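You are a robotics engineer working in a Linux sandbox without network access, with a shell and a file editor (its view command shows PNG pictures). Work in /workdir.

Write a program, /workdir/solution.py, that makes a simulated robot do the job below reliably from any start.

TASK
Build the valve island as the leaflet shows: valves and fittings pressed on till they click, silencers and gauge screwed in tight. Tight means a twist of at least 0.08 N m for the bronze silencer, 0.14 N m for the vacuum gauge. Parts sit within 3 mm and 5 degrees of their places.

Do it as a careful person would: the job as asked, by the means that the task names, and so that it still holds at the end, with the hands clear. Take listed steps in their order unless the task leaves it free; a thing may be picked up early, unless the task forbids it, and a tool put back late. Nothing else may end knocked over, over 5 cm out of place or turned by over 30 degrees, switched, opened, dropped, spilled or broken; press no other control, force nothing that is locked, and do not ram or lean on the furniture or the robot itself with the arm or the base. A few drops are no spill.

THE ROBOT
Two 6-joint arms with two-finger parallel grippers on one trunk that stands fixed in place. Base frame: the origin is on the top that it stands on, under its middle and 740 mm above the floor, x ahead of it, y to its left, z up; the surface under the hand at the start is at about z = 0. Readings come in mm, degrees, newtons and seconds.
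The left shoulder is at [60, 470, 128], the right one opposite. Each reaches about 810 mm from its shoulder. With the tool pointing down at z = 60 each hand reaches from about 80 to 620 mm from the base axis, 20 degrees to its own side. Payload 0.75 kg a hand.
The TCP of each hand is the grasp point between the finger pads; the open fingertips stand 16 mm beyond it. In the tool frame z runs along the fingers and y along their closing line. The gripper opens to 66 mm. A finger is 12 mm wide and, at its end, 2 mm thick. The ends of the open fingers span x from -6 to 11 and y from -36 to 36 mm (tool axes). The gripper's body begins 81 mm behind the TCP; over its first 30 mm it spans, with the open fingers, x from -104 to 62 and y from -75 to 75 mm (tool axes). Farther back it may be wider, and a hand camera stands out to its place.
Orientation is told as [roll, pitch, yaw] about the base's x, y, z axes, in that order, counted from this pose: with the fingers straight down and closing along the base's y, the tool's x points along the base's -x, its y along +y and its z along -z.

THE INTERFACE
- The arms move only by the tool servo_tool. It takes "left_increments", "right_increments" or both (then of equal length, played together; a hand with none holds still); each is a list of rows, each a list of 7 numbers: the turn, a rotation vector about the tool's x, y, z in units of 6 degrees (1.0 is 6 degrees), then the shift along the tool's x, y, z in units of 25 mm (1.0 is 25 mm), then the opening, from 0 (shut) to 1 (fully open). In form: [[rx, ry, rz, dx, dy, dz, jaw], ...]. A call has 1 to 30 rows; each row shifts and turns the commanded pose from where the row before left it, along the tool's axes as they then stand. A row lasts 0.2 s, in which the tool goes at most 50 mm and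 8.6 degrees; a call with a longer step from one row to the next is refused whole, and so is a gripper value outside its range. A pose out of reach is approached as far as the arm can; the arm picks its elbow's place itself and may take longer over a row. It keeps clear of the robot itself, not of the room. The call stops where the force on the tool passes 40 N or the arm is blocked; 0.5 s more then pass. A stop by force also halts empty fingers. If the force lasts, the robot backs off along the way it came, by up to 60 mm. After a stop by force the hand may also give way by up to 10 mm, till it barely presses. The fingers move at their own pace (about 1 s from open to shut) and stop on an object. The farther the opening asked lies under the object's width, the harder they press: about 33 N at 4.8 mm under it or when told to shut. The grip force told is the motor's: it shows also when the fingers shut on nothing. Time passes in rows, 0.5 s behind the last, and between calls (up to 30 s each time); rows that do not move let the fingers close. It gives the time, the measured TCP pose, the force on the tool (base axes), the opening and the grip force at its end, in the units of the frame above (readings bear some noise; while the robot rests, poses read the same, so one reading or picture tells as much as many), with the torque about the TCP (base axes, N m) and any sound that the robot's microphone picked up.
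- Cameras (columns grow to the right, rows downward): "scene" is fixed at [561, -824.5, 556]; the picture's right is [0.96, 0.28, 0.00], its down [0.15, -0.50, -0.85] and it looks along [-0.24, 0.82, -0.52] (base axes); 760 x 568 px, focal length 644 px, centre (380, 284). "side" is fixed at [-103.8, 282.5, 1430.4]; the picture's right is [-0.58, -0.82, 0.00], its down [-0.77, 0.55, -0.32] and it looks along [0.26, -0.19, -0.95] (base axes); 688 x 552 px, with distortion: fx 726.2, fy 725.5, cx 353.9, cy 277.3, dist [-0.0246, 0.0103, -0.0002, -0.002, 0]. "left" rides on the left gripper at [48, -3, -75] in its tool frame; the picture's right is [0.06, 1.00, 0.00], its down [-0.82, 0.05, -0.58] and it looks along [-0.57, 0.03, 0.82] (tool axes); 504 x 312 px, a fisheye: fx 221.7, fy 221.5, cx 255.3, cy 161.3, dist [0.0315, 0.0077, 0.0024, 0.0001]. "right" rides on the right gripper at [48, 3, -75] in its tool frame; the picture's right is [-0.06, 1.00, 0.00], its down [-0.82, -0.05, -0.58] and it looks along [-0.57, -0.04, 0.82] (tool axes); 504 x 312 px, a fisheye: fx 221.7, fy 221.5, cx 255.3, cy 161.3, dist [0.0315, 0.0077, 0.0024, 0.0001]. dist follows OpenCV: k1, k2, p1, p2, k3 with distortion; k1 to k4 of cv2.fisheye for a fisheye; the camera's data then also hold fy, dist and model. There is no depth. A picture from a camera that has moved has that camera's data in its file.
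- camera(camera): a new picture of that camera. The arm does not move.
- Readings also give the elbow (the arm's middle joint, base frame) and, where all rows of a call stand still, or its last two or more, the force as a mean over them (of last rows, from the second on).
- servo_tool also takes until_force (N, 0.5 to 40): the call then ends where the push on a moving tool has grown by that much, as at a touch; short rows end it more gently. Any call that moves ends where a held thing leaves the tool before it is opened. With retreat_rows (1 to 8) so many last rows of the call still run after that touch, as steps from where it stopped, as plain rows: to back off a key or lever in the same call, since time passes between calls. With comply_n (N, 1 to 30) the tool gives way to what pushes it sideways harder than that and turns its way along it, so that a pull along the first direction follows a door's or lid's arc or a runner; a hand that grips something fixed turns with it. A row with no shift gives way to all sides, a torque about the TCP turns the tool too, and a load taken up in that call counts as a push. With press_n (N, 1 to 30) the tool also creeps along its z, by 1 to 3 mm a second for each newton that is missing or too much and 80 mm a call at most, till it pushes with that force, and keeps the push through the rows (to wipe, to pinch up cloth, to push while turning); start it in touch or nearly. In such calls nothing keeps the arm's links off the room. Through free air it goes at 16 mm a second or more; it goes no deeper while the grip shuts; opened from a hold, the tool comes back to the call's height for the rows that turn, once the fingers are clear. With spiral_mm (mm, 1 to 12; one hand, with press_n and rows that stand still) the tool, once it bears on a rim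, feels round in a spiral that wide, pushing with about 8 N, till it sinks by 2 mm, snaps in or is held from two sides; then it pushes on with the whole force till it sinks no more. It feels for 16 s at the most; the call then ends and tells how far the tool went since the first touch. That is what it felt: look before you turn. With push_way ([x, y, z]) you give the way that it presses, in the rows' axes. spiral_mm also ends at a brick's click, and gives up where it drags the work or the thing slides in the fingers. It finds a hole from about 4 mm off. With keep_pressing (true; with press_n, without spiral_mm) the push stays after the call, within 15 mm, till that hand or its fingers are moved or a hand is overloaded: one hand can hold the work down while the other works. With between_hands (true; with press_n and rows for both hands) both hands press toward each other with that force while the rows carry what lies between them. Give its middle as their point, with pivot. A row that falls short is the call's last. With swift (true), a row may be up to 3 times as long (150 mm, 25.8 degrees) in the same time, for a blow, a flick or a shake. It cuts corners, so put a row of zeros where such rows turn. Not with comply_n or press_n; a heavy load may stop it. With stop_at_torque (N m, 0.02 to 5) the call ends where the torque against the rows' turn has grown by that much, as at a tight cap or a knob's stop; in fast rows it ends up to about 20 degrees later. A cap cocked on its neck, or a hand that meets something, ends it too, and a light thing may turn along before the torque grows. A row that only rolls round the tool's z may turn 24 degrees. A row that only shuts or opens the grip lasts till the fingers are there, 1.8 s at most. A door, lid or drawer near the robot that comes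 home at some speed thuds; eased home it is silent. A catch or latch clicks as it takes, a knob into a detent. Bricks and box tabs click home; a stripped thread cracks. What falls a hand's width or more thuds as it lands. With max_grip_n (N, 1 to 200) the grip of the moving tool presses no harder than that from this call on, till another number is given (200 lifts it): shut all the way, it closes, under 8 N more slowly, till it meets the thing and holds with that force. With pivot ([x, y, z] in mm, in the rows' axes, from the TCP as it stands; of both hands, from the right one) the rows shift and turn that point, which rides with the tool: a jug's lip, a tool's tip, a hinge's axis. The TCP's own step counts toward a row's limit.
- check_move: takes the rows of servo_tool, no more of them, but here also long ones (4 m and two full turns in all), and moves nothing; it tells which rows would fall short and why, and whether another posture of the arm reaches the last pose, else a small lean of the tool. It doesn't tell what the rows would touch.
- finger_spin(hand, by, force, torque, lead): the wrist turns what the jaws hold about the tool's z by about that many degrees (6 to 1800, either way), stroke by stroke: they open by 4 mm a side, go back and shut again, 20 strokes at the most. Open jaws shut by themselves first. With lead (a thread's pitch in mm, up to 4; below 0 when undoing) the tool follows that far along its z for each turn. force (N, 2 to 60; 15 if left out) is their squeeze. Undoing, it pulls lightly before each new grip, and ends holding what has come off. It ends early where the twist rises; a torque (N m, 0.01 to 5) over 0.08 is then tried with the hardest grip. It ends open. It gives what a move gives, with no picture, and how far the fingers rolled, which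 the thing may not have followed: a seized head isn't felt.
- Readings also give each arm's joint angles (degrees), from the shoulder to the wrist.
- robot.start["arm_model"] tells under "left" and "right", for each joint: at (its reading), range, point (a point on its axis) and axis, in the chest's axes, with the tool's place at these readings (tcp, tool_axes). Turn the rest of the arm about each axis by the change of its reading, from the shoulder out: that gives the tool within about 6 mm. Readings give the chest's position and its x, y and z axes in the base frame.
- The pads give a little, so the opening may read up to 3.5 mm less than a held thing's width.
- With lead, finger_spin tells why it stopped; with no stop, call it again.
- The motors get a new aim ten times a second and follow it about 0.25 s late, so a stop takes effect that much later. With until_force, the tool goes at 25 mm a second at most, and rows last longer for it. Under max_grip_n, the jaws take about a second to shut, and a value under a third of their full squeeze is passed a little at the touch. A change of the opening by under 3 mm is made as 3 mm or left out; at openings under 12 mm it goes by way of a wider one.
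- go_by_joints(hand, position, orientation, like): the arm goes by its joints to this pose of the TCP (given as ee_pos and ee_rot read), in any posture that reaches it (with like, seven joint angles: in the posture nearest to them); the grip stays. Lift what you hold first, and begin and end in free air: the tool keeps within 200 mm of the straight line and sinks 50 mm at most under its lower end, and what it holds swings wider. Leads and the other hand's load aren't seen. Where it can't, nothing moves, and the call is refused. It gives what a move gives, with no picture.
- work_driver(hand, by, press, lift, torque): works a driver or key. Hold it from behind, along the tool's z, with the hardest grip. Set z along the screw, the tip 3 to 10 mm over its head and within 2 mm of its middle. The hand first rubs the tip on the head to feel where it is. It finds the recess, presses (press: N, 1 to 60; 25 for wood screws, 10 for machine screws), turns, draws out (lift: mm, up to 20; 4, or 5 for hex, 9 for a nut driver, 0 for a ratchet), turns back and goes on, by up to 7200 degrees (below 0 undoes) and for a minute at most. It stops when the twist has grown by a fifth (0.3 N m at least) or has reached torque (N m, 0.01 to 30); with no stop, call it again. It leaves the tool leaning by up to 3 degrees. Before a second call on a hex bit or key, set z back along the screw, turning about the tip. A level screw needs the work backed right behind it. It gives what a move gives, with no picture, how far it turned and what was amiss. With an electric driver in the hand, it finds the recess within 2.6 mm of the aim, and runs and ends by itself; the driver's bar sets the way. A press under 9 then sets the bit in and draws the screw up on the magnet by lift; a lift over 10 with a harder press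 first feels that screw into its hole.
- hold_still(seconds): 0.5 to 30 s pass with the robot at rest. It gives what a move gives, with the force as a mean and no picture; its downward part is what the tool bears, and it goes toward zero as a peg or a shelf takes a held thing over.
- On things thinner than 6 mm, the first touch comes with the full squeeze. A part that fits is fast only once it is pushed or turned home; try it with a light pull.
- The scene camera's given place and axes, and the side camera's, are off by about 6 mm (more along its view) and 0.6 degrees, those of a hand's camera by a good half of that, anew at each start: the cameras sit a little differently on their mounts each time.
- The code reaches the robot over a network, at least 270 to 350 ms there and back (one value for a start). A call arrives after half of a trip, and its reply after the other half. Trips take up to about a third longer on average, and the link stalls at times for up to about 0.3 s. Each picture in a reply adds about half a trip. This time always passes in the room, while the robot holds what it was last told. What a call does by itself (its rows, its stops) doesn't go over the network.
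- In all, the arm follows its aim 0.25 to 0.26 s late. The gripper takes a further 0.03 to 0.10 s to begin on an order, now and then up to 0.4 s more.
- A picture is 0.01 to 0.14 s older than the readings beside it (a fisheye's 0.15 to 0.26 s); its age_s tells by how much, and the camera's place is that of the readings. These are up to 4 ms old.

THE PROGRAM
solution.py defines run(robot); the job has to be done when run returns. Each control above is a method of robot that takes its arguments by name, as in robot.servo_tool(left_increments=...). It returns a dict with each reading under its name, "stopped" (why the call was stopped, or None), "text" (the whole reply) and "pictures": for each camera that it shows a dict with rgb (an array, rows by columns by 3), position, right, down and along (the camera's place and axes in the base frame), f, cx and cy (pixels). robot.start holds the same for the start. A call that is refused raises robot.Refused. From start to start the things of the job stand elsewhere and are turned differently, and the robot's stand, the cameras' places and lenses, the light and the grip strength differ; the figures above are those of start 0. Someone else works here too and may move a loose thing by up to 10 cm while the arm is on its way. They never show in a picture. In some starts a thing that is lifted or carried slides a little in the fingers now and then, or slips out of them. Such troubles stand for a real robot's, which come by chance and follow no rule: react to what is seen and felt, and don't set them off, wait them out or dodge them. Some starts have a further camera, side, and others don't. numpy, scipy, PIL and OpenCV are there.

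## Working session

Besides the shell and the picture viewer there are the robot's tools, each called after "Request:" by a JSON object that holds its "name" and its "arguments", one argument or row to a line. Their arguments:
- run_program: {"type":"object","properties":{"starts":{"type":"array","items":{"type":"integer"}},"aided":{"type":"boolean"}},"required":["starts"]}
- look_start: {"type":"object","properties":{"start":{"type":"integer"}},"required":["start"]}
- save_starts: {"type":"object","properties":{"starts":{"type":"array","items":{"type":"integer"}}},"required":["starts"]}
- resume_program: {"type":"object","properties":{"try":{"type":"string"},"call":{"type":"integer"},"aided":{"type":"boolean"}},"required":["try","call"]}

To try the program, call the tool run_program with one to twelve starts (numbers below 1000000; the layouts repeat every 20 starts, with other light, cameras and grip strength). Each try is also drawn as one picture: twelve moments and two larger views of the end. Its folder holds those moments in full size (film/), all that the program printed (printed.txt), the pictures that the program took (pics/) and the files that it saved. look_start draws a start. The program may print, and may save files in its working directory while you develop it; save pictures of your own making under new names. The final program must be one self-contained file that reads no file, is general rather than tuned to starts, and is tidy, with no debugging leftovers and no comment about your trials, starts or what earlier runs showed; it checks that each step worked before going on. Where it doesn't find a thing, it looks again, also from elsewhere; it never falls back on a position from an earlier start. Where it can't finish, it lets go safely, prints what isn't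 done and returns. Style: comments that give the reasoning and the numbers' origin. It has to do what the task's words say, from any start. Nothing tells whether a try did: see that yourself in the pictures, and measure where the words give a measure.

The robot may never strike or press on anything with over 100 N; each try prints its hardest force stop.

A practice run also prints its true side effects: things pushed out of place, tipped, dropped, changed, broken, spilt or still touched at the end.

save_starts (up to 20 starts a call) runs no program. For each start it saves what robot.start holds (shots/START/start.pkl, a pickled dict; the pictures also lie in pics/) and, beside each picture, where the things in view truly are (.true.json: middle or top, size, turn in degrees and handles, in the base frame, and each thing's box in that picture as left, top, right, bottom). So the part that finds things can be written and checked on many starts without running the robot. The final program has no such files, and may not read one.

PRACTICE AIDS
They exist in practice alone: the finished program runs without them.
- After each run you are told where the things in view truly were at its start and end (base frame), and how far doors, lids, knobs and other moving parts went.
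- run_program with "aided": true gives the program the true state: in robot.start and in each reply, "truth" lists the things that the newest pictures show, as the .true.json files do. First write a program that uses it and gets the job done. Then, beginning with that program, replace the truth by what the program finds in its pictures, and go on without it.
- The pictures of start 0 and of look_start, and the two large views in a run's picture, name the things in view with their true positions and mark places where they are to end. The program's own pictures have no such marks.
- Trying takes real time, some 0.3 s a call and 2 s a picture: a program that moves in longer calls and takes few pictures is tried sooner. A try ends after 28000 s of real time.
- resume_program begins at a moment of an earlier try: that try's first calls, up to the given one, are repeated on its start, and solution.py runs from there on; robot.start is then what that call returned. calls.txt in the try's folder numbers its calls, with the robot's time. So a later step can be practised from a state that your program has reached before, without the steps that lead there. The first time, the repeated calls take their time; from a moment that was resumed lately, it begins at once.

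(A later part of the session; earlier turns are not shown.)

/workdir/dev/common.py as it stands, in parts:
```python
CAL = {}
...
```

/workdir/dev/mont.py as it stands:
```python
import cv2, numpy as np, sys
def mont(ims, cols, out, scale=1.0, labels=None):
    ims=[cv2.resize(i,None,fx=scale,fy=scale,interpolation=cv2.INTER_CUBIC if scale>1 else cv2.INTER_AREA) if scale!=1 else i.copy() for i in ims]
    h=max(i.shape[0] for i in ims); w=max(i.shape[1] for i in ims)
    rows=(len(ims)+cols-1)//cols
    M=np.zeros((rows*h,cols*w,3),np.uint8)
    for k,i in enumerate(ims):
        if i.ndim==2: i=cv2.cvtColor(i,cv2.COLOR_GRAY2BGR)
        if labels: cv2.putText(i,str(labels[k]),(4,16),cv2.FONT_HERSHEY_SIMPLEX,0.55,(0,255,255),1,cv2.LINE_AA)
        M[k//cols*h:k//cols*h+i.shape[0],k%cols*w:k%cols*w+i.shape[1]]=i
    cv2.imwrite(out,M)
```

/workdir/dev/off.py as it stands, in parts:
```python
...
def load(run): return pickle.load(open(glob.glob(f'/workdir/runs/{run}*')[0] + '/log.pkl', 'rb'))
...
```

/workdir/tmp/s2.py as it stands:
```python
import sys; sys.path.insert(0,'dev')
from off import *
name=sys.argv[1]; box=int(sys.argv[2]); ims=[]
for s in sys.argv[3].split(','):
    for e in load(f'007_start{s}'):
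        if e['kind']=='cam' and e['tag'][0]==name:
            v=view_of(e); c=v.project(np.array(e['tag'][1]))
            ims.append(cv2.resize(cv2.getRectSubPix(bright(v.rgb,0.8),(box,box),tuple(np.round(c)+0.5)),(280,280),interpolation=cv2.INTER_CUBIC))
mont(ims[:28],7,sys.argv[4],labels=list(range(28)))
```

View /workdir/tmp/a.png

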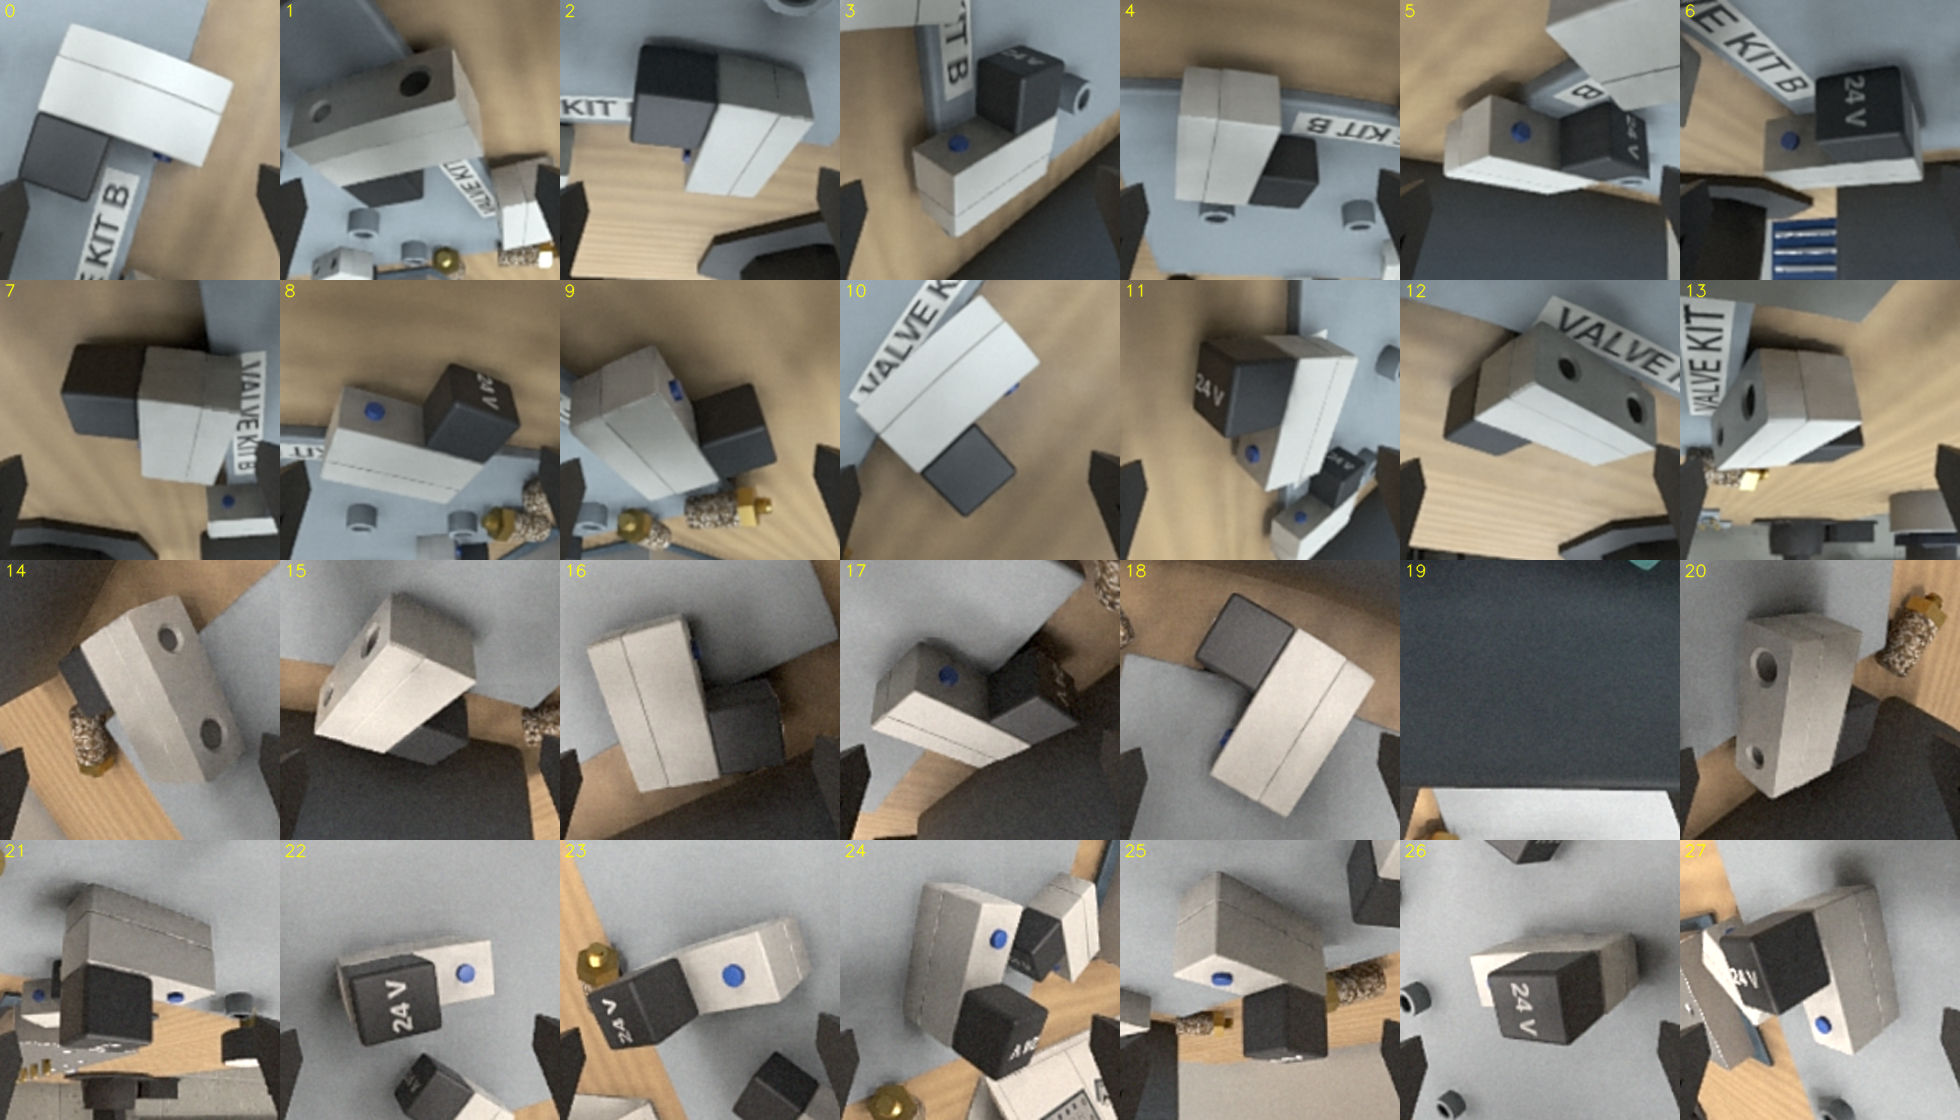

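View /workdir/tmp/b.png

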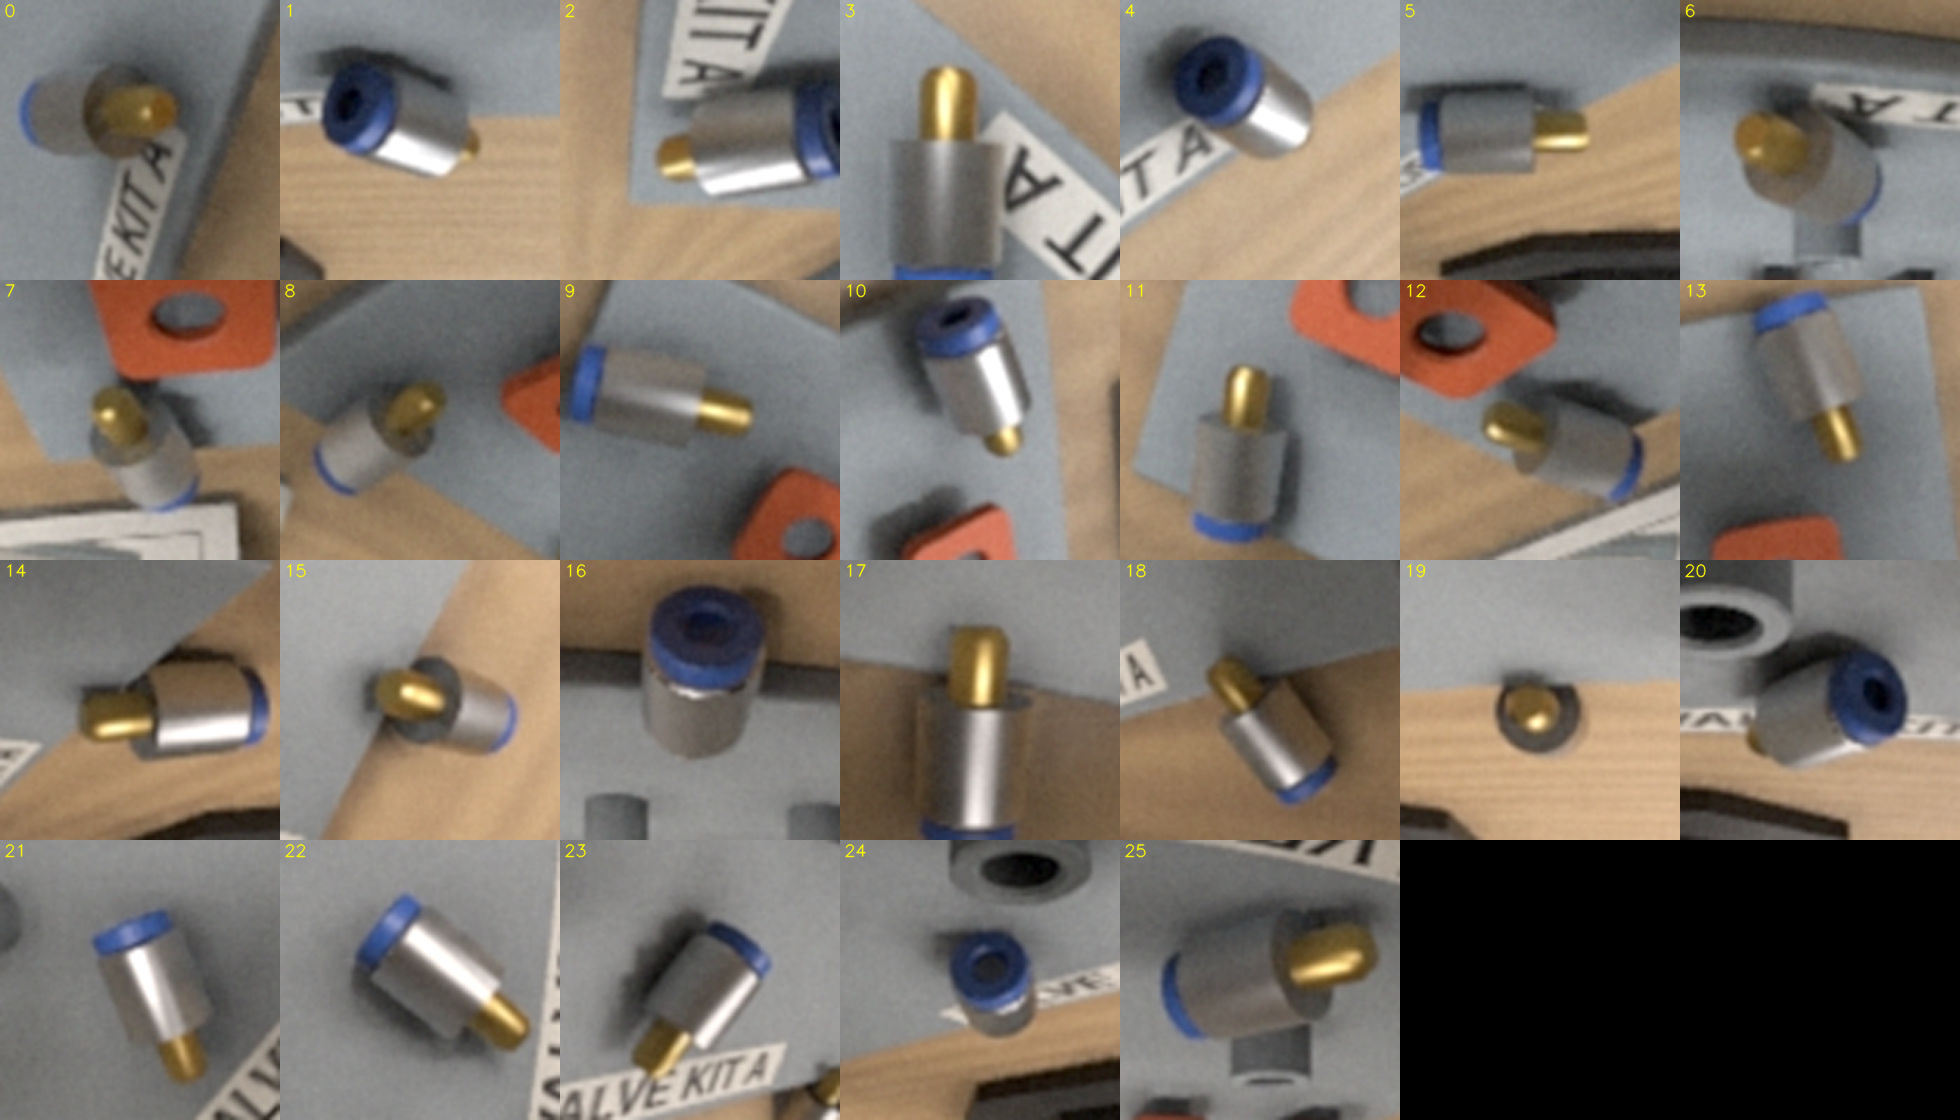

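```bash
cd /workdir && python3 tmp/s2.py 'bronze silencer' 120 0,9,4,12 tmp/a.png; python3 tmp/s2.py 'vacuum gauge' 150 0,9,4,12 tmp/b.png;  python3 tmp/s2.py 'valve seal' 170 0,9 tmp/c.png
```

```text
(no output)
```

View /workdir/tmp/a.png

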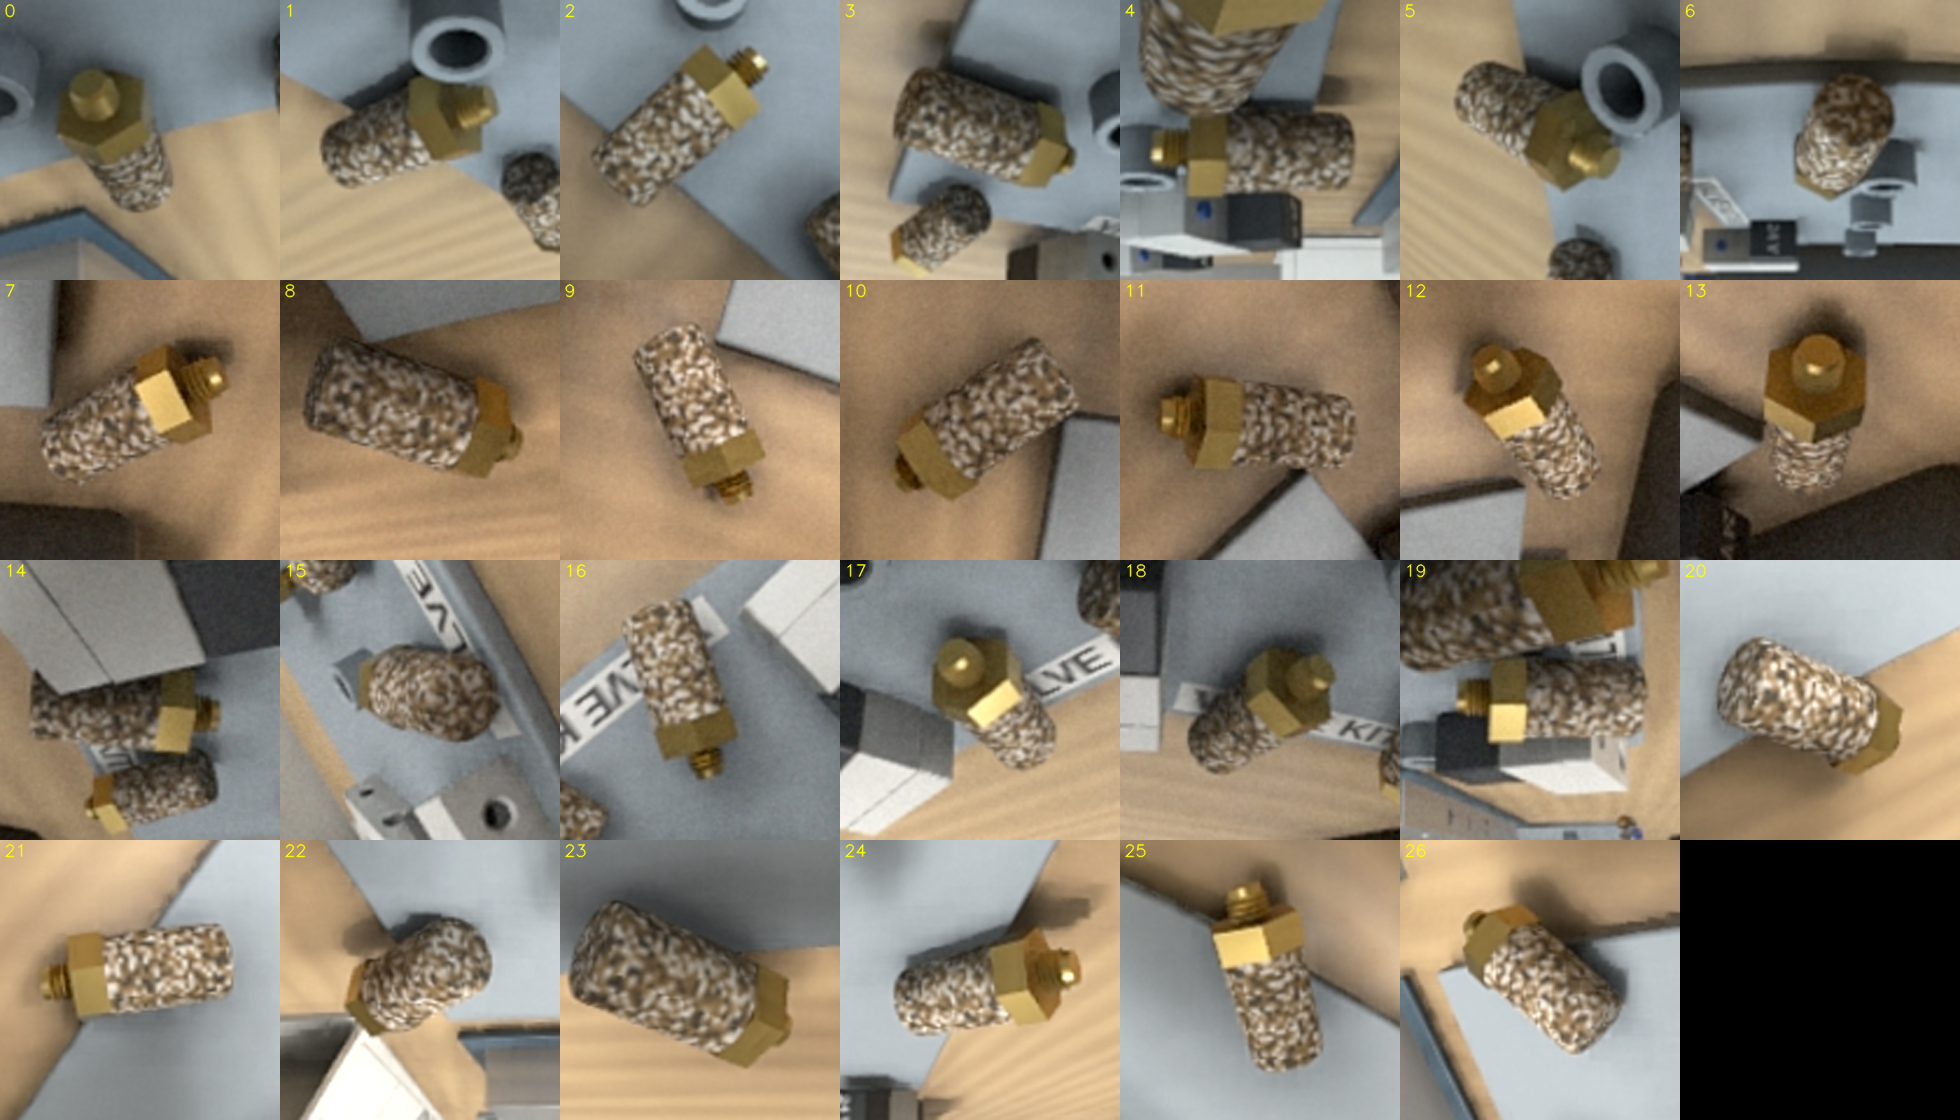

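View /workdir/tmp/b.png

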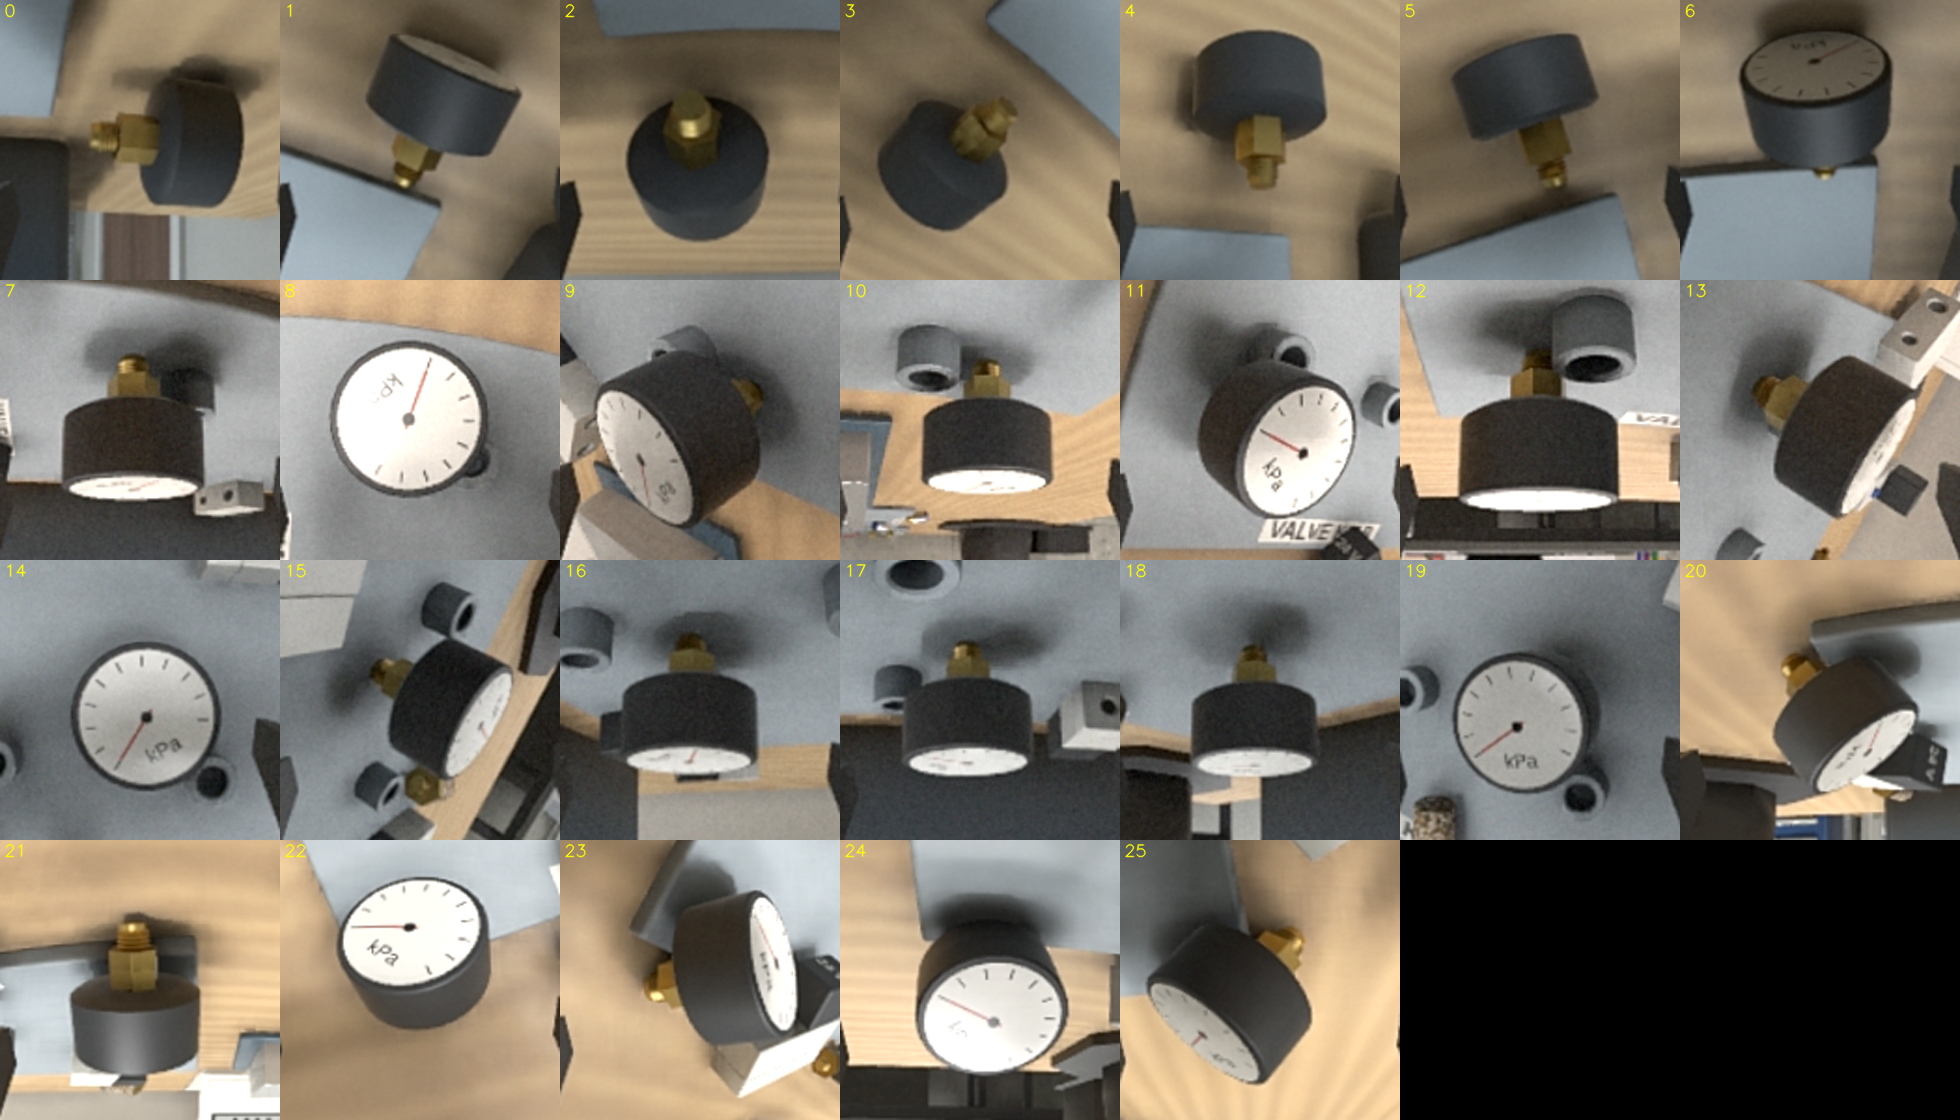

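View /workdir/tmp/c.png

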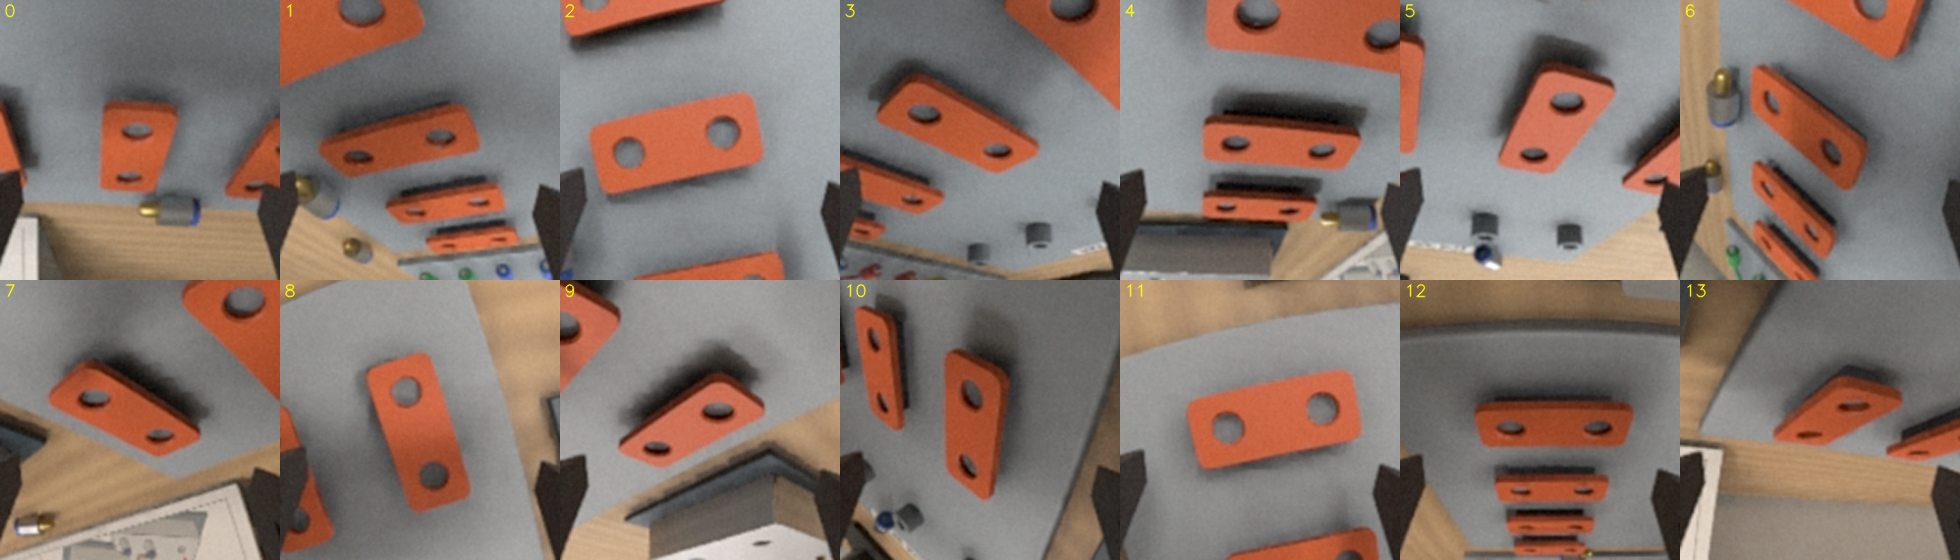

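```bash
cd /workdir
python3 - <<'E'
import sys; sys.path.insert(0,'dev')
from off import *
ims=[]
for s in range(20):
    o=pickle.load(open(f'shots/{s}/start.pkl','rb'))
    for h in ('left','right'): ims.append(o['pictures'][h]['rgb'][:,:,::-1].copy())
mont(ims,6,'tmp/a.png',0.62,[f'{i//2}{"LR"[i%2]}' for i in range(40)])
E
```

```text
(no output)
```

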